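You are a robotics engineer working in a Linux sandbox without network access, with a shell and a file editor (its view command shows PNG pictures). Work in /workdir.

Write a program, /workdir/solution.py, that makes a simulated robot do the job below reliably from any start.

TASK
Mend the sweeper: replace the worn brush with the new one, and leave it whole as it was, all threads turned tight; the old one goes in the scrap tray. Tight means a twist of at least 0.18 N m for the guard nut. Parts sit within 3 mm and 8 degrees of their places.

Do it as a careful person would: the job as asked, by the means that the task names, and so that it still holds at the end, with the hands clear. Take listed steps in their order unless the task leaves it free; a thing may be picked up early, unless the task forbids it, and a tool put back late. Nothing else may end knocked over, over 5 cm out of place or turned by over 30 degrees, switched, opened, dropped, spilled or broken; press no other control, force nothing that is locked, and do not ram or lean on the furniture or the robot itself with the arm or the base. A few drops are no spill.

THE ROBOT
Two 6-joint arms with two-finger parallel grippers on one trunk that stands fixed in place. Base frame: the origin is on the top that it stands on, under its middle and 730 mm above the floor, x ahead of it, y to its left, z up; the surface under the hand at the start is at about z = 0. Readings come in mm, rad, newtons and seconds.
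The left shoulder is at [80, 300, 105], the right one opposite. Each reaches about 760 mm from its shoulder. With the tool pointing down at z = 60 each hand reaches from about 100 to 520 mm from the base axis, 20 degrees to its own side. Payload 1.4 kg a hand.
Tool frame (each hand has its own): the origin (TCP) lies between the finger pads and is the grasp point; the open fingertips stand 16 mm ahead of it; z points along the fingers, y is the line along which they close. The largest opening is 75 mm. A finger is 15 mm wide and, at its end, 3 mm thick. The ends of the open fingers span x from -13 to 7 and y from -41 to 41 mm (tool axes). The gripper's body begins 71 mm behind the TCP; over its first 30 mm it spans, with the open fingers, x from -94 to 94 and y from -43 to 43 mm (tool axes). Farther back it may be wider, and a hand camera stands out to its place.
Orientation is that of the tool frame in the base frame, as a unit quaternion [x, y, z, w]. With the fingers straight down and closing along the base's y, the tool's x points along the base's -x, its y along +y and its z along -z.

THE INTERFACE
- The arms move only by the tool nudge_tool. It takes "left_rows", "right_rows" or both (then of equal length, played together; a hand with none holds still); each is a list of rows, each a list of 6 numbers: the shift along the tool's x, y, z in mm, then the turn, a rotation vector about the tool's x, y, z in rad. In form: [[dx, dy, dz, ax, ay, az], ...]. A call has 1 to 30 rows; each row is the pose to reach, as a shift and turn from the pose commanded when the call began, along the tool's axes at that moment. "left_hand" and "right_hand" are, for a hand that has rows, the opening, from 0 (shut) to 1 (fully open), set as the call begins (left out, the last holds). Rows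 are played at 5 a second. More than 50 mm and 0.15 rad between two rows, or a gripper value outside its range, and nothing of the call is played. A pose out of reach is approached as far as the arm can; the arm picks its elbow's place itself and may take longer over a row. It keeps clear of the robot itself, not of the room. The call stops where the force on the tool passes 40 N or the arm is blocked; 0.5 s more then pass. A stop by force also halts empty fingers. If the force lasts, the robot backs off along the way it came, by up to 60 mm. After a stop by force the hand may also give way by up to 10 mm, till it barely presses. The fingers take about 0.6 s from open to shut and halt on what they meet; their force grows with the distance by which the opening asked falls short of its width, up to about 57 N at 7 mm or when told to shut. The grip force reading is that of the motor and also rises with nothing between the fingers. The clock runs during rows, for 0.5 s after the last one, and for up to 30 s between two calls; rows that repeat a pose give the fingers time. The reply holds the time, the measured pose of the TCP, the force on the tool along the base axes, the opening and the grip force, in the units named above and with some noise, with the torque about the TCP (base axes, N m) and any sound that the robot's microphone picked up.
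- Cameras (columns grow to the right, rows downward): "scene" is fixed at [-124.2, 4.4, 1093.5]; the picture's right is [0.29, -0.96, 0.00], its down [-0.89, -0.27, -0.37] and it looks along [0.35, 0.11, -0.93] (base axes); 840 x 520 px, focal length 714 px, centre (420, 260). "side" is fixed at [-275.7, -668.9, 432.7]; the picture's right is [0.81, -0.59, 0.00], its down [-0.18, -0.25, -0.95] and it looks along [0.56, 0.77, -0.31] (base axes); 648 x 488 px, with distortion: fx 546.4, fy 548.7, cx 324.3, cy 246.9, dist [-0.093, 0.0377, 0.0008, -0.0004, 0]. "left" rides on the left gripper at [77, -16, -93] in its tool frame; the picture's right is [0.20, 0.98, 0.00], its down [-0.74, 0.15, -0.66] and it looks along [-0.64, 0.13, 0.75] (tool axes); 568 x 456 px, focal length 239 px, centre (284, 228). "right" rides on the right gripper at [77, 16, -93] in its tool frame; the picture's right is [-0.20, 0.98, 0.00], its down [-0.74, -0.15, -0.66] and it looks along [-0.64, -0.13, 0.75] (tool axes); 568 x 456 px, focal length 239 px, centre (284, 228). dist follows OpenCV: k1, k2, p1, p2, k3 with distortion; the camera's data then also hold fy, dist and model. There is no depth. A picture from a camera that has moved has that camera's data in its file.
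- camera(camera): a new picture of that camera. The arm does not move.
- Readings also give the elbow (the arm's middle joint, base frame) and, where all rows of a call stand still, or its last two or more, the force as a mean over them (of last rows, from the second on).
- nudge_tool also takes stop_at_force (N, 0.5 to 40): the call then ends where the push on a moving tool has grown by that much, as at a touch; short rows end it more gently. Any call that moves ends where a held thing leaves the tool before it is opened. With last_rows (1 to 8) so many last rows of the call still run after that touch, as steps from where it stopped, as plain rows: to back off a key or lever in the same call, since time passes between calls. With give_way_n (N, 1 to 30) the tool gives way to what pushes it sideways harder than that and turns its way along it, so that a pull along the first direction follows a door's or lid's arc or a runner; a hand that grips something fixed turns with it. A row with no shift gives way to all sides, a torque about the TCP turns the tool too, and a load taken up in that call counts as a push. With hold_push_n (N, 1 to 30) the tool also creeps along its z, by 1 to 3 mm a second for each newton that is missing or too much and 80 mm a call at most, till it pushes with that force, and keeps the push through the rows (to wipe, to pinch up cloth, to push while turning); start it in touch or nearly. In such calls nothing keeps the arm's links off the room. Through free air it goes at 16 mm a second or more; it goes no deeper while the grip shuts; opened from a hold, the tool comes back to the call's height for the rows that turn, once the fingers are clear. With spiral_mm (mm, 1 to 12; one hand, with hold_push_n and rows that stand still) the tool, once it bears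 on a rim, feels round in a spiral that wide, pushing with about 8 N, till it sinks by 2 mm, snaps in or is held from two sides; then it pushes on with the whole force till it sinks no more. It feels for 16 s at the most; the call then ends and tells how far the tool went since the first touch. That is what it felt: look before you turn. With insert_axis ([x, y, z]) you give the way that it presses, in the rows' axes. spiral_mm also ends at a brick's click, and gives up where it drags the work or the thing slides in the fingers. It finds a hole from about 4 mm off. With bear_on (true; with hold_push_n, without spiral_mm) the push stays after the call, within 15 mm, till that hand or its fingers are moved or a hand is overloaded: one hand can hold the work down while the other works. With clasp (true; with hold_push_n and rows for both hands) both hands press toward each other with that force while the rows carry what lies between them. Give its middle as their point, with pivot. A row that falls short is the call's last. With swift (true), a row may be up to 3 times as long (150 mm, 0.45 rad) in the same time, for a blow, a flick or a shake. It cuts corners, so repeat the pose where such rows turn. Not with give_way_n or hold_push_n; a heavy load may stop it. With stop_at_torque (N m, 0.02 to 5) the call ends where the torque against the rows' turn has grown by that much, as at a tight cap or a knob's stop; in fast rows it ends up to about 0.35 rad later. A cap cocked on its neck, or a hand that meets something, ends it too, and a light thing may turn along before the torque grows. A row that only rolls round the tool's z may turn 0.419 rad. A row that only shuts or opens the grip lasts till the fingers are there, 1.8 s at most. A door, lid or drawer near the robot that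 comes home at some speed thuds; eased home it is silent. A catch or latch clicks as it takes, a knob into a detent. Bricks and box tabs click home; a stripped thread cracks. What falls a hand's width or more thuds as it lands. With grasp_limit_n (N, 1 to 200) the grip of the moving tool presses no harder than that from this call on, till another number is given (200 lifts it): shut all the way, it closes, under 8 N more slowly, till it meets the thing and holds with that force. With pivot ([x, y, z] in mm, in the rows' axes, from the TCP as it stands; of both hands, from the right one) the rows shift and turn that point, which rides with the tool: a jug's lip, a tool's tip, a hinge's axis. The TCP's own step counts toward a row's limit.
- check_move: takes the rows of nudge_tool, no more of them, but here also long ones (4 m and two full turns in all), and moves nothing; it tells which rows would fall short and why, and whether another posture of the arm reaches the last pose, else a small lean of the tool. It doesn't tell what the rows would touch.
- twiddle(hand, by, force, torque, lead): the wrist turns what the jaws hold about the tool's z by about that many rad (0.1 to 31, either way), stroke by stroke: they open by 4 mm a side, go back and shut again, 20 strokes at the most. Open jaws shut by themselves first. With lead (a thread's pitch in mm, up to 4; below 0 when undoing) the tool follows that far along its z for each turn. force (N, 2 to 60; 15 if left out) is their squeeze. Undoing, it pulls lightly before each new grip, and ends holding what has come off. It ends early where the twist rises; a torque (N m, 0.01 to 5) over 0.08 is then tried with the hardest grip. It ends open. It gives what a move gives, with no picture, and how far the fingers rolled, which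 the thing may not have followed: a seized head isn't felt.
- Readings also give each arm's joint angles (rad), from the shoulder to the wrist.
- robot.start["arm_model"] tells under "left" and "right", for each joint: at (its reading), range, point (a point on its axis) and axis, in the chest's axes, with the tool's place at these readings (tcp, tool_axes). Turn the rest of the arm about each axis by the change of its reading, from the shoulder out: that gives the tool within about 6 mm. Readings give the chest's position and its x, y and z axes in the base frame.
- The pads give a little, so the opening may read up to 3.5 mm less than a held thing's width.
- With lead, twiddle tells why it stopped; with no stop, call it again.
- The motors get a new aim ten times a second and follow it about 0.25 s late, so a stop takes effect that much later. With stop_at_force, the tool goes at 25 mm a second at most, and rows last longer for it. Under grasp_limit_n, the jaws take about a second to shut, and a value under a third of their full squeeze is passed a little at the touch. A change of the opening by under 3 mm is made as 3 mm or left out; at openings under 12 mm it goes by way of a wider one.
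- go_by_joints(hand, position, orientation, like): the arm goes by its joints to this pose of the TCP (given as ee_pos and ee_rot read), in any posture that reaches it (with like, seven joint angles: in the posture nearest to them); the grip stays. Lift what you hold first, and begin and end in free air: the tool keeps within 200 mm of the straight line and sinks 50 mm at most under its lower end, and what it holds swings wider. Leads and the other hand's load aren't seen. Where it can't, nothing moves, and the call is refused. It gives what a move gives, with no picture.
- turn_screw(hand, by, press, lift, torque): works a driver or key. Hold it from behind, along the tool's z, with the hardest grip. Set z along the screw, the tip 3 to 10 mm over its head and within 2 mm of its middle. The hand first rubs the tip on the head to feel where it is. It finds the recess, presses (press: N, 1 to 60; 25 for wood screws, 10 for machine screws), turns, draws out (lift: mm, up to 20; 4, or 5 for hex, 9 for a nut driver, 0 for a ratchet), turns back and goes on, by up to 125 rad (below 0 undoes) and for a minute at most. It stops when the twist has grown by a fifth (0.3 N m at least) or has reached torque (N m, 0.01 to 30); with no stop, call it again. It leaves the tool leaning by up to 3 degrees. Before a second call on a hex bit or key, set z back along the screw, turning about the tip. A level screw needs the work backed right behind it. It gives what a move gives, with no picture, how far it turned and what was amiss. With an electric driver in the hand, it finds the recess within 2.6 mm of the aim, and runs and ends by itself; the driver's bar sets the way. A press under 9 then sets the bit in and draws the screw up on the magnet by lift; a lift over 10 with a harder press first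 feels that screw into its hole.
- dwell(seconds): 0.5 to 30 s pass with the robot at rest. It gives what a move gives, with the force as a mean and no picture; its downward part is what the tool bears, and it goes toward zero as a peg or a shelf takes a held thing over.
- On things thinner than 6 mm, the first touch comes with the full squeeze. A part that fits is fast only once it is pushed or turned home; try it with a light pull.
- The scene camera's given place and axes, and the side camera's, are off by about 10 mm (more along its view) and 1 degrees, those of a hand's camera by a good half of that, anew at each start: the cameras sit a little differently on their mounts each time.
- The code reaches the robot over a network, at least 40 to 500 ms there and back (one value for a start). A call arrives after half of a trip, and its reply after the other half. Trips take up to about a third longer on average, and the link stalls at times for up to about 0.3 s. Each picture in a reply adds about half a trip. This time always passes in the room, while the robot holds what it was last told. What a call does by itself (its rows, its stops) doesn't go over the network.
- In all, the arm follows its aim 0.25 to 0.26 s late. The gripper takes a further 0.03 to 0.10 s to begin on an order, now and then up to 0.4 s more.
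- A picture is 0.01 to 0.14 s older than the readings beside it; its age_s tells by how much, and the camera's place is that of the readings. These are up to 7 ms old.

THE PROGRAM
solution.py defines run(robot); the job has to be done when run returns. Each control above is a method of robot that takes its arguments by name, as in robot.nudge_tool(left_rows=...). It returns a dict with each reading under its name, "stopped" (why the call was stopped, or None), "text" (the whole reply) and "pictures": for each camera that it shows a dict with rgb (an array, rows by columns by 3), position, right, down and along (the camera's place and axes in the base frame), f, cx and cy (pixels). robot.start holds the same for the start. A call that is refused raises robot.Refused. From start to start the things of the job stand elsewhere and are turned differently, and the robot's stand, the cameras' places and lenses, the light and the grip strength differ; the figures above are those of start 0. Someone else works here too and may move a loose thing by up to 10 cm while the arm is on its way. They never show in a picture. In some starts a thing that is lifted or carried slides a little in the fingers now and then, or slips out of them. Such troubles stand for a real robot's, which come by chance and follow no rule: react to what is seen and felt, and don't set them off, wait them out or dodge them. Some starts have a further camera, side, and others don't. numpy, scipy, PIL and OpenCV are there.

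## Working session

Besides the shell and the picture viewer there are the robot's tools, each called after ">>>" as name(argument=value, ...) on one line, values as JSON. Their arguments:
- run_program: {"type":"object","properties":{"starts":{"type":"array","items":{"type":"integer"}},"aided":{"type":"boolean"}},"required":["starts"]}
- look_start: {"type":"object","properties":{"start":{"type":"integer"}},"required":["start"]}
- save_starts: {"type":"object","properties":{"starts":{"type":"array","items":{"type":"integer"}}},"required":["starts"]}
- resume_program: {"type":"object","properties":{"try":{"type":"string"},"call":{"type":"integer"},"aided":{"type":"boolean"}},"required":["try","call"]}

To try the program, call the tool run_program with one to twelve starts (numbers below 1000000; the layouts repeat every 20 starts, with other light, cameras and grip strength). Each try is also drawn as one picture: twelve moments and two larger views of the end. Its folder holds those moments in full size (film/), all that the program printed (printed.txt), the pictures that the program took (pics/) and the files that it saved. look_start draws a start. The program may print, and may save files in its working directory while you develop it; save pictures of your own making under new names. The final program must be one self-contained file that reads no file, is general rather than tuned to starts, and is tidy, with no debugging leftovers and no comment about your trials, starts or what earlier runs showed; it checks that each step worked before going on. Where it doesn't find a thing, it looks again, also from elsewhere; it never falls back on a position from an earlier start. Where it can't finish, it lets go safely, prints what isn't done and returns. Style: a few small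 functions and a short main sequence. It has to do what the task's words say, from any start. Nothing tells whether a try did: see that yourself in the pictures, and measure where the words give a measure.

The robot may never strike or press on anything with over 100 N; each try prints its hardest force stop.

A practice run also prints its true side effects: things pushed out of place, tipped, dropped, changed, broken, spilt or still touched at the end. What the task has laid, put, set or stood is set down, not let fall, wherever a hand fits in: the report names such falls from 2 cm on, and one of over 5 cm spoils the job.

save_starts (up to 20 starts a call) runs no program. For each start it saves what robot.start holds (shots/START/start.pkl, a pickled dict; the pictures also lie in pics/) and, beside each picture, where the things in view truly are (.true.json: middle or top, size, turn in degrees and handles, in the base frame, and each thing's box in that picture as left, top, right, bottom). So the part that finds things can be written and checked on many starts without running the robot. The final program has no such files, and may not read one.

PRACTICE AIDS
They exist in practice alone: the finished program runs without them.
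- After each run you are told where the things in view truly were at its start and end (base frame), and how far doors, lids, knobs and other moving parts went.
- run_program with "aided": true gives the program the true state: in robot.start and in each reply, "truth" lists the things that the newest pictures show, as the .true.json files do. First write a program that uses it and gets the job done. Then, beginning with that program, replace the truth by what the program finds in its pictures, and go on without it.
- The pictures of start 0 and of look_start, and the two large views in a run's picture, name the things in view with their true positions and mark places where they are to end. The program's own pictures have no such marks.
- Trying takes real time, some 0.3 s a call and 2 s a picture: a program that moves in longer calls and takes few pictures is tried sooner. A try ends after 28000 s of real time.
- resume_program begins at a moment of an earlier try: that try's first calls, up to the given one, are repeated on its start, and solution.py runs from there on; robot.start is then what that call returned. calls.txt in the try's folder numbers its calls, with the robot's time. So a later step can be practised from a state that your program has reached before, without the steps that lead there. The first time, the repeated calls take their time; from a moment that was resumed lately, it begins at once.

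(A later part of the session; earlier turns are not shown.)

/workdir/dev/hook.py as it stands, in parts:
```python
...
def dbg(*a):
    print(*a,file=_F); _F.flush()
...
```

```bash
cd /workdir; n=$(grep -n "^  \[410\]" runs/015_start95/dbg.txt | cut -d: -f1); sed -n "$n,$((n+135))p" runs/015_start95/dbg.txt | grep -v "refit.*False\|  settle" | sed 's/right joints allow.*//' | cut -c1-330
```

```text
  [410] {'swift': True, 'right_hand': 0.27, 'right_rows': '15x[-10.23, 1.61, 4.75, 0.67, -0.01, 2.51]'} t=889.1 p=[394.0, -42.9, 112.0] F=[-0.5, -0.1, 1.4] M=[-0.28, 0.1, -0.02] w=24.5 g=56.5 
  swing 4.5 3.9 [-0.1 -0.7 -0.3]
  [411] {'swift': True, 'right_hand': 0.59, 'right_rows': '15x[-10.35, -4.28, 1.24, -0.67, 0.01, -2.51]'} t=892.7 p=[400.0, -51.8, 111.8] F=[-2.0, -0.6, 0.1] M=[0.01, 0.0, -0.04] w=43.5 g=0.1 
  swing 0.0 3.9 [ 0.3  0.1 -0.1]
  [412] {'swift': True, 'right_hand': 0.27, 'right_rows': '15x[-10.18, 1.83, 4.6, 0.67, -0.01, 2.51]'} t=896.5 p=[393.9, -42.4, 111.7] F=[0.3, 0.9, 0.0] M=[-0.55, 0.35, -0.01] w=24.5 g=50.3 
  swing 4.5 3.5 [-0.3 -0.3 -0.2]
  [413] {'swift': True, 'right_hand': 0.59, 'right_rows': '15x[-10.35, -4.28, 1.24, -0.67, 0.01, -2.51]'} t=900.0 p=[399.9, -52.4, 111.2] F=[-0.4, -0.6, -0.9] M=[-0.03, 0.01, 0.0] w=44.5 g=0.0 
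  swing 0.0 3.5 [ 0.2 -0.6 -0.4]
  [414] {'swift': True, 'right_hand': 0.27, 'right_rows': '15x[-10.5, 1.63, 4.61, 0.67, -0.01, 2.51]'} t=903.8 p=[394.2, -42.9, 111.1] F=[-0.8, 0.1, -0.2] M=[-0.33, 0.08, -0.02] w=24.5 g=50.6 
  TRUE [('guard nut', [401.0, -56.0, 90.0], -54.0, 0)]
  swing 4.5 3.1 [ 0.  -0.7 -0.3]
  [415] {'swift': True, 'right_hand': 0.59, 'right_rows': '15x[-10.35, -4.28, 1.24, -0.67, 0.01, -2.51]'} t=907.4 p=[399.6, -51.8, 111.4] F=[-1.2, -1.4, -0.8] M=[0.0, 0.0, -0.02] w=44.5 g=0.1 
  swing 0.0 3.1 [-0.1  0.1  0.3]
  [416] {'swift': True, 'right_hand': 0.27, 'right_rows': '15x[-10.01, 1.62, 4.83, 0.67, -0.01, 2.51]'} t=911.4 p=[394.0, -42.3, 111.5] F=[1.2, -0.7, 1.2] M=[0.0, 0.03, 0.04] w=24.1 g=50.6 
  swing 4.5 2.7 [-0.1 -0.1  0.5]
  [417] {'swift': True, 'right_hand': 0.59, 'right_rows': '15x[-10.35, -4.28, 1.24, -0.67, 0.01, -2.51]'} t=915.0 p=[399.9, -51.8, 110.3] F=[0.2, -0.1, -0.7] M=[-0.01, 0.0, -0.02] w=44.2 g=0.0 
  swing 0.0 2.7 [ 0.2  0.1 -0.4]
  [418] {'swift': True, 'right_hand': 0.27, 'right_rows': '15x[-10.2, 1.76, 4.45, 0.67, -0.01, 2.51]'} t=918.9 p=[394.1, -41.8, 111.0] F=[-0.8, -1.8, 2.6] M=[0.29, -0.17, 0.05] w=24.1 g=43.7 
  swing 4.5 2.3 [-0.   0.3  0.4]
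  [419] {'swift': True, 'right_hand': 0.59, 'right_rows': '15x[-10.35, -4.28, 1.24, -0.67, 0.01, -2.51]'} t=922.5 p=[398.8, -51.6, 111.2] F=[-1.4, -0.6, -1.4] M=[0.0, -0.03, -0.01] w=44.2 g=0.1 
  swing 0.0 2.3 [-0.9  0.3  0.8]
  [420] {'swift': True, 'right_hand': 0.27, 'right_rows': '15x[-9.61, 1.24, 5.12, 0.67, -0.01, 2.51]'} t=926.5 p=[394.7, -42.7, 110.8] F=[-2.1, -1.6, -0.4] M=[0.23, -0.25, 0.05] w=24.1 g=45.0 
  swing 4.5 1.9 [ 0.5 -0.6  0.6]
  [421] {'swift': True, 'right_hand': 0.59, 'right_rows': '15x[-10.35, -4.28, 1.24, -0.67, 0.01, -2.51]'} t=930.1 p=[400.5, -51.8, 109.8] F=[-1.6, -1.4, 0.4] M=[0.04, -0.01, -0.02] w=44.2 g=0.0 
  swing 0.0 1.9 [ 0.8  0.  -0.2]
  [422] {'swift': True, 'right_hand': 0.27, 'right_rows': '15x[-10.27, 2.1, 4.66, 0.67, -0.01, 2.51]'} t=934.0 p=[394.6, -42.6, 109.0] F=[-2.1, -1.1, 0.1] M=[0.15, -0.24, 0.03] w=24.5 g=44.8 
  swing 4.5 1.4 [ 0.4 -0.5 -0.8]
  [423] {'swift': True, 'right_hand': 0.59, 'right_rows': '15x[-10.35, -4.28, 1.24, -0.67, 0.01, -2.51]'} t=937.6 p=[399.4, -52.5, 109.0] F=[-0.6, -0.8, 0.4] M=[-0.01, -0.01, -0.04] w=44.5 g=0.0 
  swing 0.0 1.4 [-0.3 -0.6 -0.5]
  [424] {'swift': True, 'right_hand': 0.27, 'right_rows': '15x[-10.47, 1.32, 4.53, 0.67, -0.01, 2.51]'} t=941.6 p=[393.9, -41.8, 108.8] F=[-1.5, -0.4, -0.5] M=[0.19, -0.29, 0.04] w=24.5 g=50.4 
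  swing 4.5 1.0 [-0.2  0.3 -0.6]
  [425] {'swift': True, 'right_hand': 0.59, 'right_rows': '15x[-10.35, -4.28, 1.24, -0.67, 0.01, -2.51]'} t=945.2 p=[400.0, -51.5, 108.9] F=[-1.1, -0.1, 0.0] M=[-0.02, -0.03, -0.04] w=44.5 g=0.1 
  swing 0.0 1.0 [ 0.3  0.3 -0.2]
  [426] {'swift': True, 'right_hand': 0.27, 'right_rows': '15x[-10.02, 1.88, 4.54, 0.67, -0.01, 2.51]'} t=949.2 p=[394.9, -42.5, 108.5] F=[-0.5, -1.0, -0.3] M=[-0.03, 0.02, 0.04] w=24.1 g=51.0 
  swing 4.5 0.6 [ 0.7 -0.5 -0.5]
  [427] {'swift': True, 'right_hand': 0.59, 'right_rows': '15x[-10.35, -4.28, 1.24, -0.67, 0.01, -2.51]'} t=952.7 p=[400.0, -51.9, 109.0] F=[-0.5, -0.1, -0.9] M=[-0.02, -0.04, -0.03] w=44.2 g=0.1 
  swing 0.0 0.6 [ 0.3 -0.   0.3]
  [428] {'right_hand': 0.23, 'right_rows': '4x[0.0, 0.0, 0.0, -0.0, -0.0, -0.0]'} t=954.3 p=[399.6, -51.9, 108.9] F=[-2.6, 1.2, 0.7] M=[0.02, -0.2, 0.01] w=24.1 g=56.9 
  [429] {'right_rows': '3x[0.32, 0.88, 1.51, 0.03, -0.0, 0.11]'} t=955.5 p=[399.1, -51.7, 108.9] F=[-1.3, -0.3, 1.6] M=[0.07, -0.21, 0.07] w=24.5 g=57.4 
  [430] {'right_rows': '3x[-0.19, 0.66, -0.17, 0.03, -0.0, 0.11]'} t=956.6 p=[398.5, -51.5, 109.1] F=[0.8, -0.4, 2.7] M=[-0.06, 0.03, 0.0] w=24.5 g=57.4 
  [431] {'right_rows': '3x[-0.18, 0.67, -0.15, 0.03, -0.0, 0.11]'} t=957.8 p=[398.1, -51.3, 109.1] F=[1.0, -0.3, 1.4] M=[0.08, -0.11, 0.02] w=24.5 g=57.4 
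  [432] {'right_rows': '3x[-0.17, 0.67, -0.13, 0.03, -0.0, 0.11]'} t=958.9 p=[397.3, -51.4, 109.5] F=[-0.8, 0.4, 2.2] M=[-0.12, -0.25, 0.04] w=24.5 g=57.8 
  [433] {'right_rows': '3x[-0.16, 0.67, -0.11, 0.03, -0.0, 0.11]'} t=960.1 p=[396.4, -50.4, 109.5] F=[0.8, 0.0, 3.5] M=[0.06, -0.12, 0.06] w=24.1 g=57.1 
  [434] {'right_rows': '3x[-0.16, 0.67, -0.09, 0.03, -0.0, 0.12]'} t=961.3 p=[395.9, -50.2, 109.6] F=[0.7, 0.2, 2.9] M=[-0.04, -0.11, 0.08] w=24.1 g=56.9 
  [435] {'right_rows': '3x[-0.15, 0.67, -0.06, 0.03, -0.0, 0.12]'} t=962.4 p=[395.7, -50.0, 109.6] F=[0.4, 1.1, 2.1] M=[-0.21, -0.14, 0.06] w=24.1 g=57.4 
  TRUE [('guard nut', [401.0, -56.0, 87.0], 86.0, 0)]
  [436] {'right_rows': '3x[-0.14, 0.67, -0.03, 0.03, -0.0, 0.12]'} t=963.6 p=[395.3, -49.7, 109.7] F=[0.4, 1.1, 2.1] M=[-0.22, -0.1, -0.02] w=24.1 g=57.5 
  [437] {'right_rows': '3x[-0.14, 0.68, -0.01, 0.03, -0.0, 0.12]'} t=964.7 p=[394.8, -49.1, 109.9] F=[0.3, 0.5, 2.2] M=[-0.28, -0.04, 0.03] w=24.1 g=57.1 
  [438] {'right_rows': '3x[-0.13, 0.68, 0.02, 0.03, -0.0, 0.12]'} t=965.9 p=[394.5, -48.9, 110.3] F=[2.6, 0.3, 4.7] M=[-0.07, 0.26, 0.01] w=24.1 g=57.4 
  [439] {'right_rows': '3x[-0.13, 0.68, 0.05, 0.03, -0.0, 0.12]'} t=967.0 p=[394.1, -48.5, 109.9] F=[0.2, 1.3, 3.3] M=[-0.31, 0.0, 0.05] w=24.1 g=57.1 
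  [440] {'right_rows': '3x[-0.12, 0.69, 0.08, 0.03, -0.0, 0.12]'} t=968.2 p=[393.6, -47.7, 110.0] F=[1.2, -0.2, 3.5] M=[0.04, 0.09, 0.06] w=24.1 g=56.6 
  [441] {'right_rows': '3x[-0.11, 0.69, 0.1, 0.03, -0.0, 0.12]'} t=969.4 p=[393.3, -47.2, 109.7] F=[-0.2, -0.5, -0.2] M=[0.0, 0.01, 0.04] w=24.1 g=57.1 
  [442] {'right_rows': '3x[-0.1, 0.69, 0.13, 0.03, -0.0, 0.12]'} t=970.5 p=[393.0, -46.0, 109.5] F=[0.1, 0.3, -0.2] M=[-0.02, 0.11, 0.06] w=24.1 g=57.0 
  [443] {'right_rows': '3x[-0.09, 0.7, 0.15, 0.03, -0.0, 0.12]'} t=971.7 p=[393.0, -45.6, 109.4] F=[0.2, -1.0, 0.5] M=[-0.21, 0.09, 0.04] w=24.1 g=57.4 
  [444] {'right_rows': '3x[-0.08, 0.7, 0.18, 0.03, -0.0, 0.12]'} t=972.9 p=[393.3, -45.3, 109.3] F=[-0.3, 0.2, 0.2] M=[-0.3, 0.14, 0.05] w=24.1 g=56.8 
  [445] {'right_rows': '3x[-0.07, 0.69, 0.2, 0.03, -0.0, 0.12]'} t=974.0 p=[393.4, -44.8, 109.1] F=[0.3, -0.6, 0.4] M=[-0.27, 0.14, 0.04] w=24.1 g=57.2 
  [446] {'right_rows': '3x[-0.06, 0.69, 0.22, 0.03, -0.0, 0.12]'} t=975.2 p=[393.7, -44.4, 108.9] F=[-0.3, -1.0, 0.3] M=[-0.09, 0.01, 0.01] w=24.1 g=57.0 
  [447] {'right_rows': '3x[-0.06, 0.68, 0.23, 0.03, -0.0, 0.12]'} t=976.4 p=[393.7, -43.8, 108.8] F=[-2.0, -1.3, 0.5] M=[0.21, -0.23, 0.02] w=24.1 g=56.8 
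  [448] {'right_rows': '3x[-0.05, 0.67, 0.25, 0.03, -0.0, 0.12]'} t=977.5 p=[393.7, -42.7, 108.7] F=[0.1, -0.5, 0.9] M=[-0.3, 0.26, 0.08] w=24.1 g=57.4 
  [449] {'right_rows': '3x[-0.05, 0.66, 0.26, 0.03, -0.0, 0.12]'} t=978.7 p=[394.5, -42.8, 108.6] F=[-0.4, 1.0, 0.7] M=[-0.25, 0.35, 0.06] w=24.1 g=56.9 
twist 0.62 [ 0.07  0.    0.02  0.04  0.06  0.08  0.06 -0.02  0.03  0.01  0.05  0.06  0.04  0.06  0.04  0.05  0.04  0.01  0.02  0.08  0.06]
  [450] {'swift': True, 'right_hand': 0.59, 'right_rows': '15x[-10.01, -4.67, 1.32, -0.65, 0.01, -2.43]'} t=982.3 p=[392.5, -49.3, 103.4] F=[-1.1, 0.5, -1.5] M=[0.05, 0.22, -0.66] w=44.2 g=0.0 
  TRUE [('brush', [302.0, -59.0, 67.0], -2.0, 129), ('brush guard', [304.0, -60.0, 77.0], -2.0, 0), ('guard nut', [242.0, -183.0, 78.0], -19.0, 0), ('guard nut', [400.0, -62.0, 87.0], 77.0, 0), ('upturned sweeper', [303.0, -59.0, 49.0], -2.0, 0), ('brush holder', [342.0, -316.0, 13.0], -19.0, 0)]
  swing 0.0 0.2 [-7.1  2.9 -4.7]
  [451] {'right_hand': 0.23, 'right_rows': '4x[0.0, 0.0, 0.0, -0.0, -0.0, 0.0]'} t=984.0 p=[394.9, -49.0, 106.9] F=[-0.4, -0.8, 0.5] M=[-0.06, 0.25, 0.01] w=24.5 g=57.7 
  [452] {'right_rows': '3x[2.35, -2.92, -2.21, 0.03, -0.0, 0.11]'} t=985.2 p=[396.3, -50.9, 107.0] F=[-3.4, 0.1, 0.0] M=[0.17, -0.25, 0.02] w=24.5 g=57.4 
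  [453] {'right_rows': '3x[-0.19, 0.66, -0.17, 0.03, -0.0, 0.11]'} t=986.4 p=[396.8, -50.5, 107.4] F=[0.3, 2.3, 2.4] M=[-0.12, 0.29, 0.04] w=24.5 g=57.1 
  [454] {'right_rows': '3x[-0.18, 0.67, -0.15, 0.03, -0.0, 0.11]'} t=987.5 p=[397.2, -50.1, 107.5] F=[0.4, 2.6, 2.2] M=[-0.11, 0.15, 0.02] w=24.5 g=56.9 
  [455] {'right_rows': '3x[-0.17, 0.67, -0.13, 0.03, -0.0, 0.11]'} t=988.7 p=[397.6, -50.1, 107.6] F=[-1.4, 2.1, 0.7] M=[0.01, -0.13, 0.04] w=24.5 g=57.1 
  [456] {'right_rows': '3x[-0.16, 0.67, -0.11, 0.03, -0.0, 0.11]'} t=989.9 p=[397.7, -49.6, 107.8] F=[0.9, 0.7, 1.6] M=[-0.02, 0.01, 0.04] w=24.5 g=56.3 
  [457] {'right_rows': '3x[-0.16, 0.67, -0.09, 0.03, -0.0, 0.12]'} t=991.0 p=[397.8, -48.9, 108.3] F=[1.1, 1.3, 2.4] M=[0.03, 0.22, 0.02] w=24.5 g=55.6 
  [458] {'right_rows': '3x[-0.15, 0.67, -0.06, 0.03, -0.0, 0.12]'} t=992.2 p=[398.1, -48.6, 108.3] F=[1.2, 2.2, 0.1] M=[0.03, 0.1, 0.07] w=24.1 g=56.8 
  [459] {'right_rows': '3x[-0.14, 0.67, -0.03, 0.03, -0.0, 0.12]'} t=993.3 p=[398.2, -48.4, 108.4] F=[0.8, 0.5, -0.3] M=[0.15, 0.03, 0.05] w=24.1 g=55.3 
  [460] {'right_rows': '3x[-0.14, 0.68, -0.01, 0.03, -0.0, 0.12]'} t=994.5 p=[398.5, -48.2, 108.6] F=[2.1, 1.0, 1.6] M=[0.19, 0.29, 0.04] w=24.1 g=55.9 
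  [461] {'right_rows': '3x[-0.13, 0.68, 0.02, 0.03, -0.0, 0.12]'} t=995.7 p=[398.8, -48.4, 108.6] F=[1.4, 0.4, 0.5] M=[0.15, 0.08, 0.04] w=24.1 g=55.2 
  [462] {'right_rows': '3x[-0.13, 0.68, 0.05, 0.03, -0.0, 0.12]'} t=996.8 p=[399.2, -48.2, 108.6] F=[1.7, -1.5, 0.0] M=[0.34, 0.16, 0.07] w=24.1 g=55.5 
  [463] {'right_rows': '3x[-0.12, 0.69, 0.08, 0.03, -0.0, 0.12]'} t=998.0 p=[399.5, -48.4, 108.6] F=[-0.1, 1.2, 0.3] M=[0.15, 0.0, 0.02] w=24.1 g=55.5 
  [464] {'right_rows': '3x[-0.11, 0.69, 0.1, 0.03, -0.0, 0.12]'} t=999.1 p=[399.8, -48.6, 108.5] F=[-0.4, -0.5, -0.9] M=[0.34, -0.05, 0.12] w=24.1 g=56.5 
  [465] {'right_rows': '3x[-0.1, 0.69, 0.13, 0.03, -0.0, 0.12]'} t=1000.3 p=[400.0, -48.9, 108.4] F=[0.4, -1.6, -1.0] M=[0.23, 0.07, 0.17] w=24.1 g=55.9 
  [466] {'right_rows': '3x[-0.09, 0.7, 0.15, 0.03, -0.0, 0.12]'} t=1001.5 p=[400.0, -49.3, 108.2] F=[-0.4, -1.4, -0.4] M=[0.19, -0.05, 0.27] w=24.1 g=55.0 
  [467] {'right_rows': '3x[-0.08, 0.7, 0.18, 0.03, -0.0, 0.12]'} t=1002.6 p=[400.2, -49.5, 108.1] F=[0.5, -2.1, -1.6] M=[0.31, 0.14, 0.35] w=24.1 g=55.4 
  [468] {'right_rows': '3x[-0.07, 0.69, 0.2, 0.03, -0.0, 0.12]'} t=1003.8 p=[400.6, -49.9, 107.9] F=[1.2, -2.2, -2.3] M=[0.14, 0.13, 0.49] w=24.1 g=55.6 
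TIGHT 0.21 [0.02 0.04 0.02 0.04 0.04 0.02 0.07 0.05 0.04 0.04 0.07 0.02 0.12 0.17 0.27 0.35 0.49]
  [469] {'right_hand': 0.59, 'right_rows': '4x[0.0, 0.0, -0.0, -0.0, 0.0, -0.0]'} t=1005.4 p=[397.5, -47.0, 108.3] F=[-1.7, -1.1, -1.2] M=[0.02, 0.01, -0.01] w=44.2 g=0.1 
  [470] {'right_rows': '4x[-7.68, 0.78, -21.38, -0.01, -0.01, -0.0]'} t=1006.7 p=[397.0, -48.0, 130.8] F=[-1.2, -1.5, -0.8] M=[0.02, -0.01, 0.05] w=44.2 g=0.0 
  [471] {'camera': 'right'}
look 95 r 47 0.16 surprise [  5.7  10.7 -20. ] [0.3 2.5 1.3] at [ -1.2 -99.4 121.6]
TROUBLE 471 the sweeper wasn't where it had been
  [472] {'right_rows': '18x[111.9, -301.41, -111.46, 0.04, 0.08, -0.13]'} t=1011.3 p=[237.1, -343.3, 175.0] F=[1.6, 0.0, 1.1] M=[-0.01, -0.04, -0.02] w=44.2 g=0.0 
  [473] {'camera': 'scene'}
spot_sweeper (568, np.float64(0.84), '[291.7 -40.   16.2] [ 0.4 -0.6 88.8]')
  [474] {'right_rows': '12x[1.73, 236.33, 2.56, -0.25, -0.06, -0.81]'} t=1015.7 p=[222.6, -109.7, 175.2] F=[-0.4, -0.2, -0.5] M=[-0.01, 0.02, 0.03] w=44.2 g=0.1 
  [475] {'camera': 'right'}
spot_sweeper (509, np.float64(0.88), '[300.4 -57.1   0. ] [ 0.3 -0.1 84.6]')
  [476] {'camera': 'right'}
look 96 r 392 0.89 surprise [-0.2  0.6  0.2] [-0.3 -0.1 -0. ] at [-68.1  71.5 166.5]
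strokes [ 15. -74.  74.]
  [477] {'right_hand': 0.59, 'right_rows': '10x[-129.44, -99.97, 78.26, 0.07, -0.03, 0.22]'} t=1019.7 p=[391.8, -54.8, 141.8] F=[-1.5, -1.0, -1.1] M=[-0.01, 0.01, -0.02] w=44.2 g=0.1 
  [478] {'camera': 'right'}
look 97 r 189 0.89 surprise [-0.2  0.6  0.7] [0.  0.  0.2] at [ -4.2 -90.7 132.1]
strokes [ 15. -74.  74.]
  [479] {'right_rows': '15x[0.82, -7.39, 12.13, -0.33, 0.01, -1.24]'} t=1023.5 p=[400.2, -58.2, 130.8] F=[-1.8, -0.9, -1.1] M=[-0.01, -0.02, -0.02] w=44.2 g=0.1 
  [480] {'camera': 'right'}
look 98 r 251 0.8 surprise [ 2.7  0.2 -0.6] [-0.  -0.2 -0.1] at [ -5.6 -98.8 123.1]
  [481] {'right_rows': '15x[-6.04, 7.27, -0.15, 0.33, -0.01, 1.25]'} t=1027.3 p=[393.2, -55.9, 127.2] F=[-0.3, -0.5, -0.1] M=[0.01, 0.04, 0.01] w=44.2 g=0.0 
  [482] {'camera': 'right'}
look 99 r 184 0.9 surprise [-1.  -1.6 -0.2] [-0.1  0.4 -0. ] at [ -4.3 -94.1 118.1]
  [483] {'right_rows': '15x[-6.2, 5.7, 3.31, 0.33, -0.01, 1.26]'} t=1031.0 p=[394.1, -47.6, 131.9] F=[-1.3, -1.5, -0.6] M=[0.02, 0.01, -0.01] w=44.2 g=0.2 
  [484] {'camera': 'right'}
look 100 r 190 0.9 surprise [-0.6  2.2  0.9] [ 0.3 -0.2  0.2] at [  1.8 -92.7 123.2]
  [485] {'right_rows': '11x[-0.28, -2.01, 7.06, 0.01, -0.0, 0.0]'} t=1033.9 p=[395.2, -47.8, 122.3] F=[-1.1, -1.3, -0.3] M=[0.03, 0.01, 0.0] w=44.2 g=0.0 
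  [486] {'right_rows': '16x[3.74, -1.41, 15.49, 0.0, 0.0, 0.0]'} t=1037.7 p=[396.0, -48.1, 105.8] F=[-0.5, -0.6, 0.6] M=[-0.01, -0.03, -0.05] w=44.2 g=0.0 
  descent [ 1.3  0.2 -1.9]
  [487] {'swift': True, 'right_hand': 0.59, 'right_rows': '15x[-10.0, -4.67, 2.25, -0.67, 0.02, -2.51]'} t=1041.3 p=[399.6, -58.5, 108.2] F=[-1.6, -0.6, -1.0] M=[0.01, 0.0, -0.04] w=44.2 g=0.2 
  swing 0.0 0.2 [-0.2 -0.2  0.8]
  [488] {'right_hand': 0.23, 'right_rows': '4x[0.0, 0.0, 0.0, 0.0, -0.0, 0.0]'} t=1042.8 p=[399.2, -58.8, 109.0] F=[-2.6, -1.0, -0.8] M=[0.07, -0.17, -0.05] w=24.8 g=57.6 
  [489] {'right_rows': '3x[0.4, 0.58, 1.73, 0.03, -0.0, 0.11]'} t=1044.0 p=[399.0, -58.7, 109.3] F=[0.7, 0.1, 2.7] M=[0.03, -0.05, 0.49] w=24.8 g=57.5 
  [490] {'right_rows': '3x[-0.2, 0.66, -0.15, 0.03, -0.0, 0.11]'} t=1045.2 p=[398.0, -58.7, 109.5] F=[2.1, -0.8, 4.6] M=[-0.11, 0.23, 0.64] w=24.8 g=57.1 
TIGHT 0.21 [0.49 0.64]
  [491] {'right_hand': 0.59, 'right_rows': '4x[-0.0, 0.0, 0.0, -0.0, 0.0, 0.0]'} t=1046.9 p=[399.1, -56.5, 109.3] F=[1.5, -0.4, 0.9] M=[0.0, 0.04, 0.01] w=43.9 g=0.1 
  [492] {'right_rows': '5x[-10.79, -1.7, -25.34, 0.01, 0.0, -0.01]'} t=1048.5 p=[398.9, -56.6, 133.2] F=[-1.4, -0.5, -1.4] M=[0.05, 0.0, -0.01] w=43.9 g=0.1 
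  [493] {'camera': 'right'}
look 101 r 219 0.83 surprise [-1.5 -1.9 -0.6] [-0.2 -0.5 -0.7] at [ -3.4 -98.6 125.3]
  refit right nut True 61 0.87 [-0.2 -0.1 -0.4] [-0.  0. -0.] at [ -0.5 -96.2  86.6] [ -0.    0.  -75.1]
  locate right nut [ -0.5 -96.2  86.6] [ -0.    0.  -75.1]
```

```bash
cd /workdir; python3 - <<'E'
import re,glob,numpy as np
np.set_printoptions(suppress=True,linewidth=200,precision=1)
num=lambda s:np.array([float(x) for x in s.split()])
for f in sorted(glob.glob('runs/015_*/dbg.txt')):
    seqs=[]
    for l in open(f):
        m=re.match(r'  descent \[(.*)\]',l)
        if m: seqs.append(dict(d=num(m[1]),o=[],c=[]))
        m=re.match(r'  swing (\S+) (\S+) \[(.*)\]',l)
        if m: seqs[-1]['c' if float(m[1]) else 'o'].append(num(m[3]))
    for s in seqs:
        o,c=np.array(s['o']),np.array(s['c'])
        if len(o)>3: print(f[9:-8],'desc',s['d'],'open z',o[:4,2],'max',abs(o[3:]).max(0),'closed z',c[:4,2],'mean',c[3:].mean(0))
E
```

```text
start66 desc [-0.2 -0.6 -2. ] open z [ 2.6  0.9  0.5 -0. ] max [0.8 0.8 1.2] closed z [-0.2  3.5  2.   1.4] mean [1.8 1.9 1.5]
start66 desc [ 1.1 -1.3 -1.9] open z [-0.8 -0.2 -1.1  1.1] max [0.6 0.7 1.1] closed z [-2.  -0.4 -0.4 -0.3] mean [-0.2  1.8  0.1]
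start66 desc [ 0.2  0.2 -0.8] open z [ 0.7 -0.3 -0.1  0.1] max [0.9 0.6 1.1] closed z [ 0.3 -0.8 -0.5 -0.3] mean [-0.1  0.6 -0.1]
start66 desc [ 3.1  4.1 -3.8] open z [2.1 0.4 0.2 1.1] max [0.9 1.3 1.1] closed z [ 1.6 -0.2 -0.6 -0.1] mean [ 0.3  0.2 -0.8]
start70 desc [ 0.2 -0.8 -1.7] open z [2.  0.3 0.8 0.3] max [0.6 0.9 0.7] closed z [-1.7  1.7  0.8  1. ] mean [0.4 1.8 0.2]
start70 desc [ 1.1 -1.7 -1.9] open z [-1.2 -0.  -0.5 -0. ] max [1.  0.8 0.9] closed z [-2.2 -1.3 -0.4 -0.7] mean [-1.4  0.   0. ]
start70 desc [ 0.7 -1.1 -1.3] open z [-0.8  0.2  0.1  0.5] max [1.1 0.8 0.6] closed z [-0.9  0.3  0.2  0.9] mean [-0.3 -0.1  0.2]
start76 desc [-1.   0.9  0.3] open z [-0.2 -0.9  0.3  0.4] max [0.9 1.  0.9] closed z [ 0.2 -0.2 -0.7  0.3] mean [0.8 2.  0.2]
start76 desc [-0.   1.2 -1.8] open z [-1.1 -0.2 -0.1 -0.2] max [0.9 1.2 1.2] closed z [-2.1 -1.  -0.3 -0. ] mean [-1.2  0.2  0. ]
start76 desc [-2.1  0.6 -1. ] open z [-0.4  0.  -0.5 -0.2] max [0.7 1.1 1.2] closed z [-0.2  0.2  0.4  0.1] mean [-0.7  0.1  0. ]
start76 desc [-0.   0.3 -0.1] open z [-0.6 -0.5 -0.9  0.6] max [1.1 0.8 1.5] closed z [-1.  -0.7 -0.6  0.4] mean [ 0.8  1.6 -0.1]
start80 desc [-0.1 -0.8  0.4] open z [-0.2 -0.5  0.6 -0.7] max [1.1 0.9 0.7] closed z [ 0.4 -0.1  0.   0.7] mean [1.2 1.8 0.2]
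start80 desc [ 3.  -0.9 -0.3] open z [ 0.8  1.4 -0.5 -0.3] max [0.9 0.7 1. ] closed z [-0.4  0.8  1.3 -0.9] mean [-1.7  1.   0.1]
start80 desc [-1.1  0.3  1.4] open z [2.5 2.1 0.8 0.1] max [0.6 1.2 1. ] closed z [ 1.9  1.2  0.4 -0.2] mean [-0.7  0.2  0.1]
start80 desc [ 0.1 -0.3  0.9] open z [-1.3  0.2 -0.6  0.3] max [1.1 0.8 0.8] closed z [-1.4 -0.1 -0.5  0.4] mean [ 0.6  1.7 -0.1]
start81 desc [-0.5 -0.  -2.3] open z [2.5 2.  0.1 0.6] max [1.  1.2 1.5] closed z [-1.3  2.8  1.8  1. ] mean [-0.8 -0.4  0.8]
start81 desc [ 0.6 -0.5 -0.2] open z [0.6 0.8 0.1 0.5] max [0.8 1.3 1.2] closed z [-0.2  0.9  0.7  0.1] mean [-0.7  1.3  0.3]
start81 desc [1.8 0.2 0.2] open z [2.5 0.7 1.5 0.2] max [0.7 0.6 0.9] closed z [2.1 0.2 0.8 0.1] mean [ 0.1  0.1 -0.2]
start81 desc [-0.2  1.3 -4.1] open z [ 1.1 -0.   0.5  0.4] max [1.1 0.9 1.4] closed z [ 0.7 -0.8  0.3 -0.2] mean [ 1.  -0.  -0.4]
start83 desc [-0.9  0.5 -1.3] open z [0.8 0.9 0.5 0.2] max [2.2 1.1 0.7] closed z [-1.3  0.8  0.9  0.6] mean [0.9 2.  0.1]
start83 desc [-0.  -0.3 -2. ] open z [-0.9 -0.6  0.9 -0.7] max [1.1 0.8 0.7] closed z [-2.1 -0.7 -0.8  0.4] mean [-1.   1.3 -0. ]
start86 desc [ 1.1 -0.5 -1.4] open z [ 4.   0.8 -0.4 -0.9] max [1.8 2.  1.2] closed z [-0.4  4.5  1.5  0.7] mean [1.3 1.9 1. ]
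start86 desc [ 0.5 -1.2 -1.3] open z [-0.   0.1  0.5 -0.6] max [1.2 1.2 1.2] closed z [-1.5 -0.1 -0.2  0.3] mean [-0.   0.5  0.2]
start86 desc [0.3 2.8 2.4] open z [3.2 1.  0.4 0.2] max [2.1 1.3 1.1] closed z [ 2.4  0.8  0.3 -0. ] mean [ 0.6 -0.7 -0. ]
start92 desc [-0.4  0.4 -0.5] open z [ 0.3  0.5  0.7 -0.3] max [0.7 0.9 1.3] closed z [-0.8  0.6  1.1  0.7] mean [1.1 1.8 0.1]
start92 desc [ 0.2 -0.7 -1.4] open z [-0.3 -1.  -1.1  1. ] max [1.1 1.3 1.4] closed z [-1.9 -0.7 -1.1 -0.9] mean [-1.6  0.7 -0.1]
start92 desc [-0.8 -0.5  0.1] open z [ 1.9 -0.3  0.3 -0.8] max [1.2 1.5 1.3] closed z [ 1.5 -0.7  0.4 -0.5] mean [-0.5  0.3  0.1]
start93 desc [-0.9  0.1 -1.3] open z [-1.8 -1.5  1.7 -0.5] max [1.9 0.7 1.1] closed z [-1.  -1.8 -1.2  1.4] mean [0.6 2.6 0.2]
start93 desc [ 0.  -1.8 -1.6] open z [-1.   0.8 -0.3  0.4] max [1.7 1.3 1.8] closed z [-2.  -1.3  0.5 -0.2] mean [-1.5  0.2  0. ]
start93 desc [ 1.2 -0.9 -2.4] open z [ 2.2  1.2 -0.4 -1.3] max [1.1 1.6 1.5] closed z [ 1.4  0.4 -0.2 -1.3] mean [-1.3  0.2 -0.2]
start93 desc [ 0.5 -0.   0.4] open z [-0.9  0.2  0.9 -1.5] max [1.6 1.6 1.5] closed z [-1.2 -0.1  0.7 -1.2] mean [ 0.7  1.8 -0.2]
start95 desc [-1.1 -0.1 -0.8] open z [ 1.5 -0.1  0.7  0.6] max [0.8 0.9 0.7] closed z [-0.5  1.6 -0.1  0.7] mean [0.5 2.  0.1]
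start95 desc [-0.7  0.1 -2.1] open z [-0.1 -0.3  0.2  0.3] max [0.8 0.9 0.6] closed z [-2.  -0.2  0.4  0.1] mean [-1.9 -0.3 -0. ]
start95 desc [ 2.3  0.2 -4.9] open z [ 0.3 -0.1 -0.6  0.1] max [7.1 2.9 4.7] closed z [-0.  -0.9  0.6  0.7] mean [ 0.1 -0.3 -0.1]
start97 desc [ 0.8 -0.4 -0.6] open z [ 1.5  1.2  0.6 -0.4] max [0.9 1.2 1. ] closed z [-0.6  1.8  0.9  0.9] mean [1.8 1.8 0.1]
start97 desc [-0.7  0.4 -1.8] open z [-0.6 -0.1 -0.8  0.1] max [1.2 1.7 1.3] closed z [-1.8 -0.5 -0.3 -0.8] mean [-1.4  0.7 -0.2]
start97 desc [-0.7  0.4  0.3] open z [1.7 1.2 0.5 0.9] max [0.8 0.8 1. ] closed z [1.2 0.8 0.2 0.6] mean [-0.1  0.4  0.1]
start97 desc [ 0.2  0.7 -5.3] open z [ 0.4 -0.4 -0.3 -0.1] max [1.5 1.7 1.3] closed z [-0.  -0.3 -0.6 -0.4] mean [ 0.6  0.6 -0.1]
start99 desc [-0.2  0.  -1.3] open z [2.2 0.4 0.9 0. ] max [1.3 1.2 1.1] closed z [-1.4  1.9  0.4  0.8] mean [1.3 1.6 0.2]
start99 desc [ 1.6 -0.6 -0.8] open z [ 0.4 -1.8  0.4 -0.4] max [1.1 0.8 1. ] closed z [-1.1 -0.2 -1.6  0.5] mean [-0.7  1.2  0. ]
```

```bash
cd /workdir; f=runs/015_start70/dbg.txt; n=$(grep -n "left nut slipped out (forced" $f | cut -d: -f1); sed -n "$((n-3)),$((n+60))p" $f | grep -v "refit.*False" | cut -c1-480
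```

```text
  [490] {'left_hand': 0.51, 'left_rows': '2x[-7.83, -38.25, -2.65, -0.02, 0.01, -0.09]'} t=1245.0 p=[374.1, 30.4, 123.2] F=[1.8, -0.3, -0.1] M=[0.01, -0.01, -0.01] w=38.6 g=0.0 left joints allow a turn about the tool's z of: [1.571, -2.618]
  TRUE [('guard nut', [407.0, 61.0, 83.0], -111.0, 23)]
  [491] {'left_hand': 0.23, 'left_rows': '3x[0.0, 0.0, 0.0, 0.0, -0.0, 0.0]'} t=1246.8 p=[373.8, 30.4, 123.2] F=[1.8, -0.4, 0.7] M=[0.01, 0.01, -0.03] w=17.7 g=0.0 left joints allow a turn about the tool's z of: [1.571, -2.618]
TROUBLE 491 the left nut slipped out (forced at [378.  28. 119.])
  [492] {'left_rows': '1x[-0.89, -1.53, 1.32, 0.01, 0.02, 0.01]'} t=1247.9 p=[372.5, 29.8, 126.9] F=[-0.6, 1.1, -0.3] M=[-0.04, 0.03, -0.01] w=17.7 g=0.1 left joints allow a turn about the tool's z of: [1.571, -2.618]
  [493] {'left_rows': '6x[69.49, -45.36, -68.7, -0.1, -0.0, -0.44]'} t=1250.0 p=[297.7, 83.9, 171.2] F=[0.3, -0.3, 0.9] M=[0.02, -0.01, -0.02] w=17.7 g=0.0 left joints allow a turn about the tool's z of: [2.094, -2.094]
  [494] {'camera': 'left'}
look 102 l 221 0.82 surprise [-2.1  0.4 -0.4] [-0.3 -0.1  0.2] at [-104.9  152.8  168. ]
  locate left nut False
  [495] {'left_rows': '13x[220.18, 83.4, -60.66, -0.2, 0.04, -0.68]'} t=1260.9 p=[177.1, 298.4, 175.4] F=[0.6, 0.8, 0.9] M=[-0.03, -0.03, 0.0] w=17.7 g=0.0 left joints allow a turn about the tool's z of: [1.396, -1.571]
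  [496] {'camera': 'left'}
look 103 l 111 0.77 surprise [ 1.   0.8 -0.4] [-0.2 -0.8 -0.2] at [-225.7  357.6  172.3]
  locate left nut False
  [497] {'left_rows': '6x[-103.14, 7.35, 32.28, -0.0, 0.01, 0.0]'} t=1274.7 p=[280.1, 306.2, 171.3] F=[-0.6, -0.2, -1.7] M=[0.0, 0.02, 0.03] w=17.7 g=0.1 left joints allow a turn about the tool's z of: [2.269, -2.269]
  [498] {'camera': 'left'}
look 104 l 41 0.84 surprise [-1.2 -1.3 -1.6] [-0.1 -0.  -0. ] at [-121.   365.8  169.5]
  locate left nut False
```

```bash
cd /workdir; f=runs/015_start83/dbg.txt; n=$(grep -n "right nut was dropped on" $f | cut -d: -f1); sed -n "$((n-3)),$((n+200))p" $f | grep -v "refit.*False [0-9]* 0\.[0-4]" | grep -v '^  \[' | cut -c1-200 | head -70
```

```text
  TRUE [('guard nut', [413.0, -54.0, 92.0], -48.0, 23)]
TROUBLE 294 the right nut was dropped on purpose at [9. 2. 0.]
look 64 r 298 0.87 surprise [-0.1  1.1  0.6] [ 0.1 -0.  -0.1] at [ -65.4 -149.7  165.7]
  refit right nut False 40 0.57 [ 1.2  0.2 -3.3] [-1.7  3.5  0. ] at [ 11.7 -95.7  94.2] [  0.3   4.1 -60. ]
  refit right nut False 25 0.6 [-1.9 -2.6 -1.3] [-13.9  25.8  -0.2] at [ -92.8 -237.7    4.7] [-13.5  26.   -2.1]
  refit right nut False 40 0.57 [10.1  0.5  5.4] [-13.9  20.4   0.5] at [ 10.1 -96.5  92.4] [-13.9  20.4   0.5]
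  refit right nut False 46 0.66 [8.3 6.  0.1] [-0.  0.  0.] at [129.   -2.1  78.1] [-0.   0.  -1.9]
  refit right nut False 58 0.95 [-2.6 -8.9  0.1] [0. 0. 0.] at [-127.    58.6   78.1] [ 0.  -0.  -1.9]
  refit right nut False 36 0.51 [-5.8 -2.6 -0. ] [-0.  0.  0.] at [ -16.2 -141.4   78. ] [-0.   0.  -1.9]
  refit right nut False 37 0.53 [-0.9 -0.2  2.8] [-6.4 28.  -2.2] at [-12.2 160.1  80.8] [-5.9 28.1 -4.1]
  refit right nut False 58 0.95 [ 1.  11.3  0.2] [ 0.  0. -0.] at [-127.    58.4   78.2] [ 0.  -0.  -1.9]
  refit right nut False 38 0.54 [10.2 -9.5  4.1] [-1.1 -0.2 -0. ] at [ -20.7 -142.6   82.1] [-1.1 -0.1 -1.9]
  refit right nut False 49 0.7 [  5.1 -10.7   6.6] [-20.6  -2.6   0.7] at [ -7.6 117.8  84.6] [-20.6  -2.3  -1.3]
  locate right nut False
look 65 r 133 0.76 surprise [-0.8  0.   1. ] [ 0.2 -0.1  0. ] at [-200.8 -343.9  172.6]
  refit right nut False 54 0.77 [ 1.1  1.8 -5.7] [-19.8   7.2  -1.8] at [ 13.  -94.8  91.8] [-14.3  16.9 -61.1]
  refit right nut False 41 0.59 [11.3  9.6  5.8] [31.2  2.5  0.6] at [ -76.  -391.7   11.8] [31.3  2.  -1.3]
  refit right nut False 38 0.54 [-9.1 -7.  -7.4] [14.5 22.3 -0.4] at [ -55.5 -392.4   -1.4] [14.9 22.1 -2.3]
  refit right nut False 38 0.54 [-1.6 -1.  -1.3] [30.8  1.2  0.3] at [ -68.5 -393.3    4.7] [30.8  0.7 -1.6]
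  refit right nut False 41 0.59 [ 8.7 -1.2  6.4] [ 7.7 19.8  0.8] at [  8.7 -98.2  93.4] [ 7.7 19.8  0.8]
  refit right nut False 53 0.76 [ 0.8 -2.7  3.3] [-19.2   3.5  -0.9] at [115.5 -14.   81.3] [-19.1   3.8  -2.8]
  refit right nut False 38 0.54 [-1.1 -5.6 -1.3] [-4.3 20.8 -1.7] at [   3.9 -126.5   76.7] [-4.  20.9 -3.6]
  refit right nut False 50 0.71 [-2.   0.4 -2.8] [-11.5  11.9   1. ] at [131.7  -2.2  75.2] [-11.3  12.1  -0.9]
  refit right nut False 35 0.5 [-2.   1.4  5.5] [-5.1 21.7 -1.6] at [  -8.5 -135.9   83.5] [-4.8 21.7 -3.6]
  refit right nut False 39 0.56 [-1.8  4.4  8.6] [ 6.9 18.5  0.8] at [ 23.1 -87.5  86.6] [ 7.2 18.4 -1.1]
  locate right nut False
look 66 r 78 0.87 surprise [0.8 0.7 0.3] [-0.  -0.2  0. ] at [ -98.8 -349.5  170. ]
  refit right nut False 38 0.54 [-1.2 -3.9 -0.8] [-1.2  1.1  0. ] at [ -48.8 -386.5    5.2] [-1.2  1.1 -1.9]
  refit right nut False 35 0.5 [-0.9 -4.2 -6.2] [ 12.3 -26.9  -0.7] at [  -9.2 -137.6   71.8] [ 11.8 -27.1  -2.6]
  locate right nut False
look 67 r 306 0.87 surprise [ 0.9 -2.5 -0.8] [-0.1  0.2 -0.2] at [ -93.9 -146.2  168.7]
  refit right nut True 44 0.63 [ 0.6  1.8 -7.9] [-32.    7.6  -1.9] at [ 12.8 -94.4  89.6] [-25.1  23.7 -60.2]
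  refit right nut False 41 0.59 [ 4.  -3.3 -9.5] [-14.1  29.5  -0.7] at [ -92.3 -239.2   -3.5] [-13.6  29.8  -2.5]
  refit right nut False 40 0.57 [8.6 0.9 5.1] [-10.1  29.4  -1.5] at [  8.6 -96.1  92.1] [-10.1  29.4  -1.5]
  refit right nut False 52 0.74 [-2.6 -1.1  6. ] [-0.8  0.6  0. ] at [117.9  -8.9  84. ] [-0.8  0.6 -1.9]
  refit right nut False 66 0.94 [-2.6 -8.6  0. ] [ 0. -0.  0.] at [-126.9   58.9   78. ] [ 0.  -0.  -1.9]
  refit right nut False 37 0.55 [-4.6 -1.9 -0.1] [-0.  0.  0.] at [ -15.  -140.7   77.9] [-0.   0.  -1.9]
  refit right nut False 39 0.56 [ 12.4 -14.4  -6.7] [-20.7  -5.2   1.3] at [  2.5 145.3  71.3] [-20.8  -4.8  -0.6]
  refit right nut False 66 0.94 [4.8 9.8 0.2] [ 0. -0.  0.] at [-127.    58.7   78.2] [ 0.  -0.  -1.9]
  refit right nut False 36 0.54 [  0.8 -21.4   5.4] [-13.3 -27.1   0.5] at [ -22.6 -143.3   83.4] [-13.7 -26.8  -1.4]
  locate right nut [ 12.8 -94.4  89.6] [-25.1  23.7 -60.2]
grip right nut [(np.float64(1.02), 'r', '[-0.  -6.2 12.7] [-116.4  116.4   20.5]')]
look 68 r 324 0.88 surprise [-0.7  1.7 -0.7] [-0.1  0.1  0.5] at [  5.8 -98.4 153.7]
  refit right nut True 59 0.84 [ 0.5 -0.2  1.5] [10.3 -2.   0.9] at [ 13.7 -94.6  90.9] [-16.7  16.5 -60.4]
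  locate right nut [ 13.7 -94.6  90.9] [-16.7  16.5 -60.4]
  settle [-2.8  0.6  3.3] [0. 0. 0.]
look 69 r 298 0.91 surprise [ 0.4 -0.9 -0.3] [-0.   0.2 -0.3] at [ 11.1 -98.3 116.8]
  refit right nut False 36 0.51 [ 0.   2.4 -1.9] [-1.5 -5.8 -0.1] at [ 14.9 -93.8  88.3] [-21.1  12.1 -59.2]
  refit right nut False 35 0.5 [12.6  2.5  2.9] [-13.3  20.6   0.3] at [ 12.6 -94.5  89.9] [-13.3  20.6   0.3]
  refit right nut False 36 0.6 [ 2.9  2.9 -0.5] [-24.1   2.5  -0.6] at [ -1.9 131.2  77.5] [-24.1   2.9  -2.6]
  refit right nut False 25 0.71 [4.3 7.5 0.1] [ 0. -0. -0.] at [130.6  -2.5  78.1] [ 0.  -0.  -1.9]
  locate right nut False
TROUBLE 308 the right nut wasn't where it had been
look 70 r 316 0.88 surprise [ 0.  -0.5 -0.1] [-0.1 -0.1 -0.1] at [ -64.7 -150.5  169.5]
  refit right nut False 43 0.61 [0.1 1.2 0.9] [18.8 -3.   1.4] at [ 15.  -94.1  91.3] [ -1.1   3.9 -60.1]
  refit right nut False 42 0.6 [9.9 0.3 5.8] [-14.4  20.4   0.6] at [  9.9 -96.7  92.8] [-14.4  20.4   0.6]
  refit right nut False 42 0.67 [0.9 1.9 4.8] [-3.1  0.3 -0. ] at [121.4  -7.8  82.8] [-3.1  0.4 -1.9]
  refit right nut False 55 0.95 [-2.6 -8.8  0.1] [ 0. -0. -0.] at [-127.    58.7   78.1] [ 0.  -0.  -1.9]
  refit right nut False 49 0.7 [ 7.2 -9.8  6.3] [-20.3  -2.7   0.7] at [ -7.4 118.7  84.3] [-20.3  -2.3  -1.2]
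  refit right nut False 40 0.57 [ 13.2 -15.6  -6.2] [-19.7  -5.9   1.5] at [  1.4 144.1  71.8] [-19.8  -5.6  -0.4]
  refit right nut False 55 0.95 [ 1.1 11.5  0.2] [ 0. -0. -0.] at [-127.    58.6   78.2] [ 0.  -0.  -1.9]
  locate right nut False
look 71 r 139 0.76 surprise [0.6 0.7 0.7] [ 0.3 -0.4  0.4] at [-203.2 -344.9  175.2]
  refit right nut False 45 0.64 [-0.1 -0.4  0.4] [0. 0. 0.] at [ 13.5 -94.7  91.4] [-16.7  16.5 -60.4]
  refit right nut False 38 0.54 [-2.9 -0.4 -1.5] [ 0.3  2.  -0. ] at [ -50.8 -386.2    4.5] [ 0.3  2.  -1.9]
  refit right nut False 38 0.54 [12.5 10.2  4.5] [ 0.6  2.3 -0. ] at [ -57.6 -384.7   10.5] [ 0.7  2.3 -1.9]
  refit right nut False 36 0.51 [0.6 0.1 1.8] [-0.8  0.5  0. ] at [-133.8 -250.9    7.8] [-0.8  0.5 -1.9]
  refit right nut False 41 0.59 [ 9.7 -0.8  5.9] [ 9.2 21.   0.6] at [  9.7 -97.8  92.9] [ 9.2 21.   0.6]
  refit right nut False 52 0.74 [ 1.4 -1.   5.8] [ 1.4 -1.9  0. ] at [116.2 -12.4  83.8] [ 1.4 -1.9 -1.9]
  refit right nut False 37 0.53 [ 1.5 -2.3 -2.1] [10.3 26.5  1.1] at [   6.6 -123.3   75.9] [10.7 26.3 -0.8]
```

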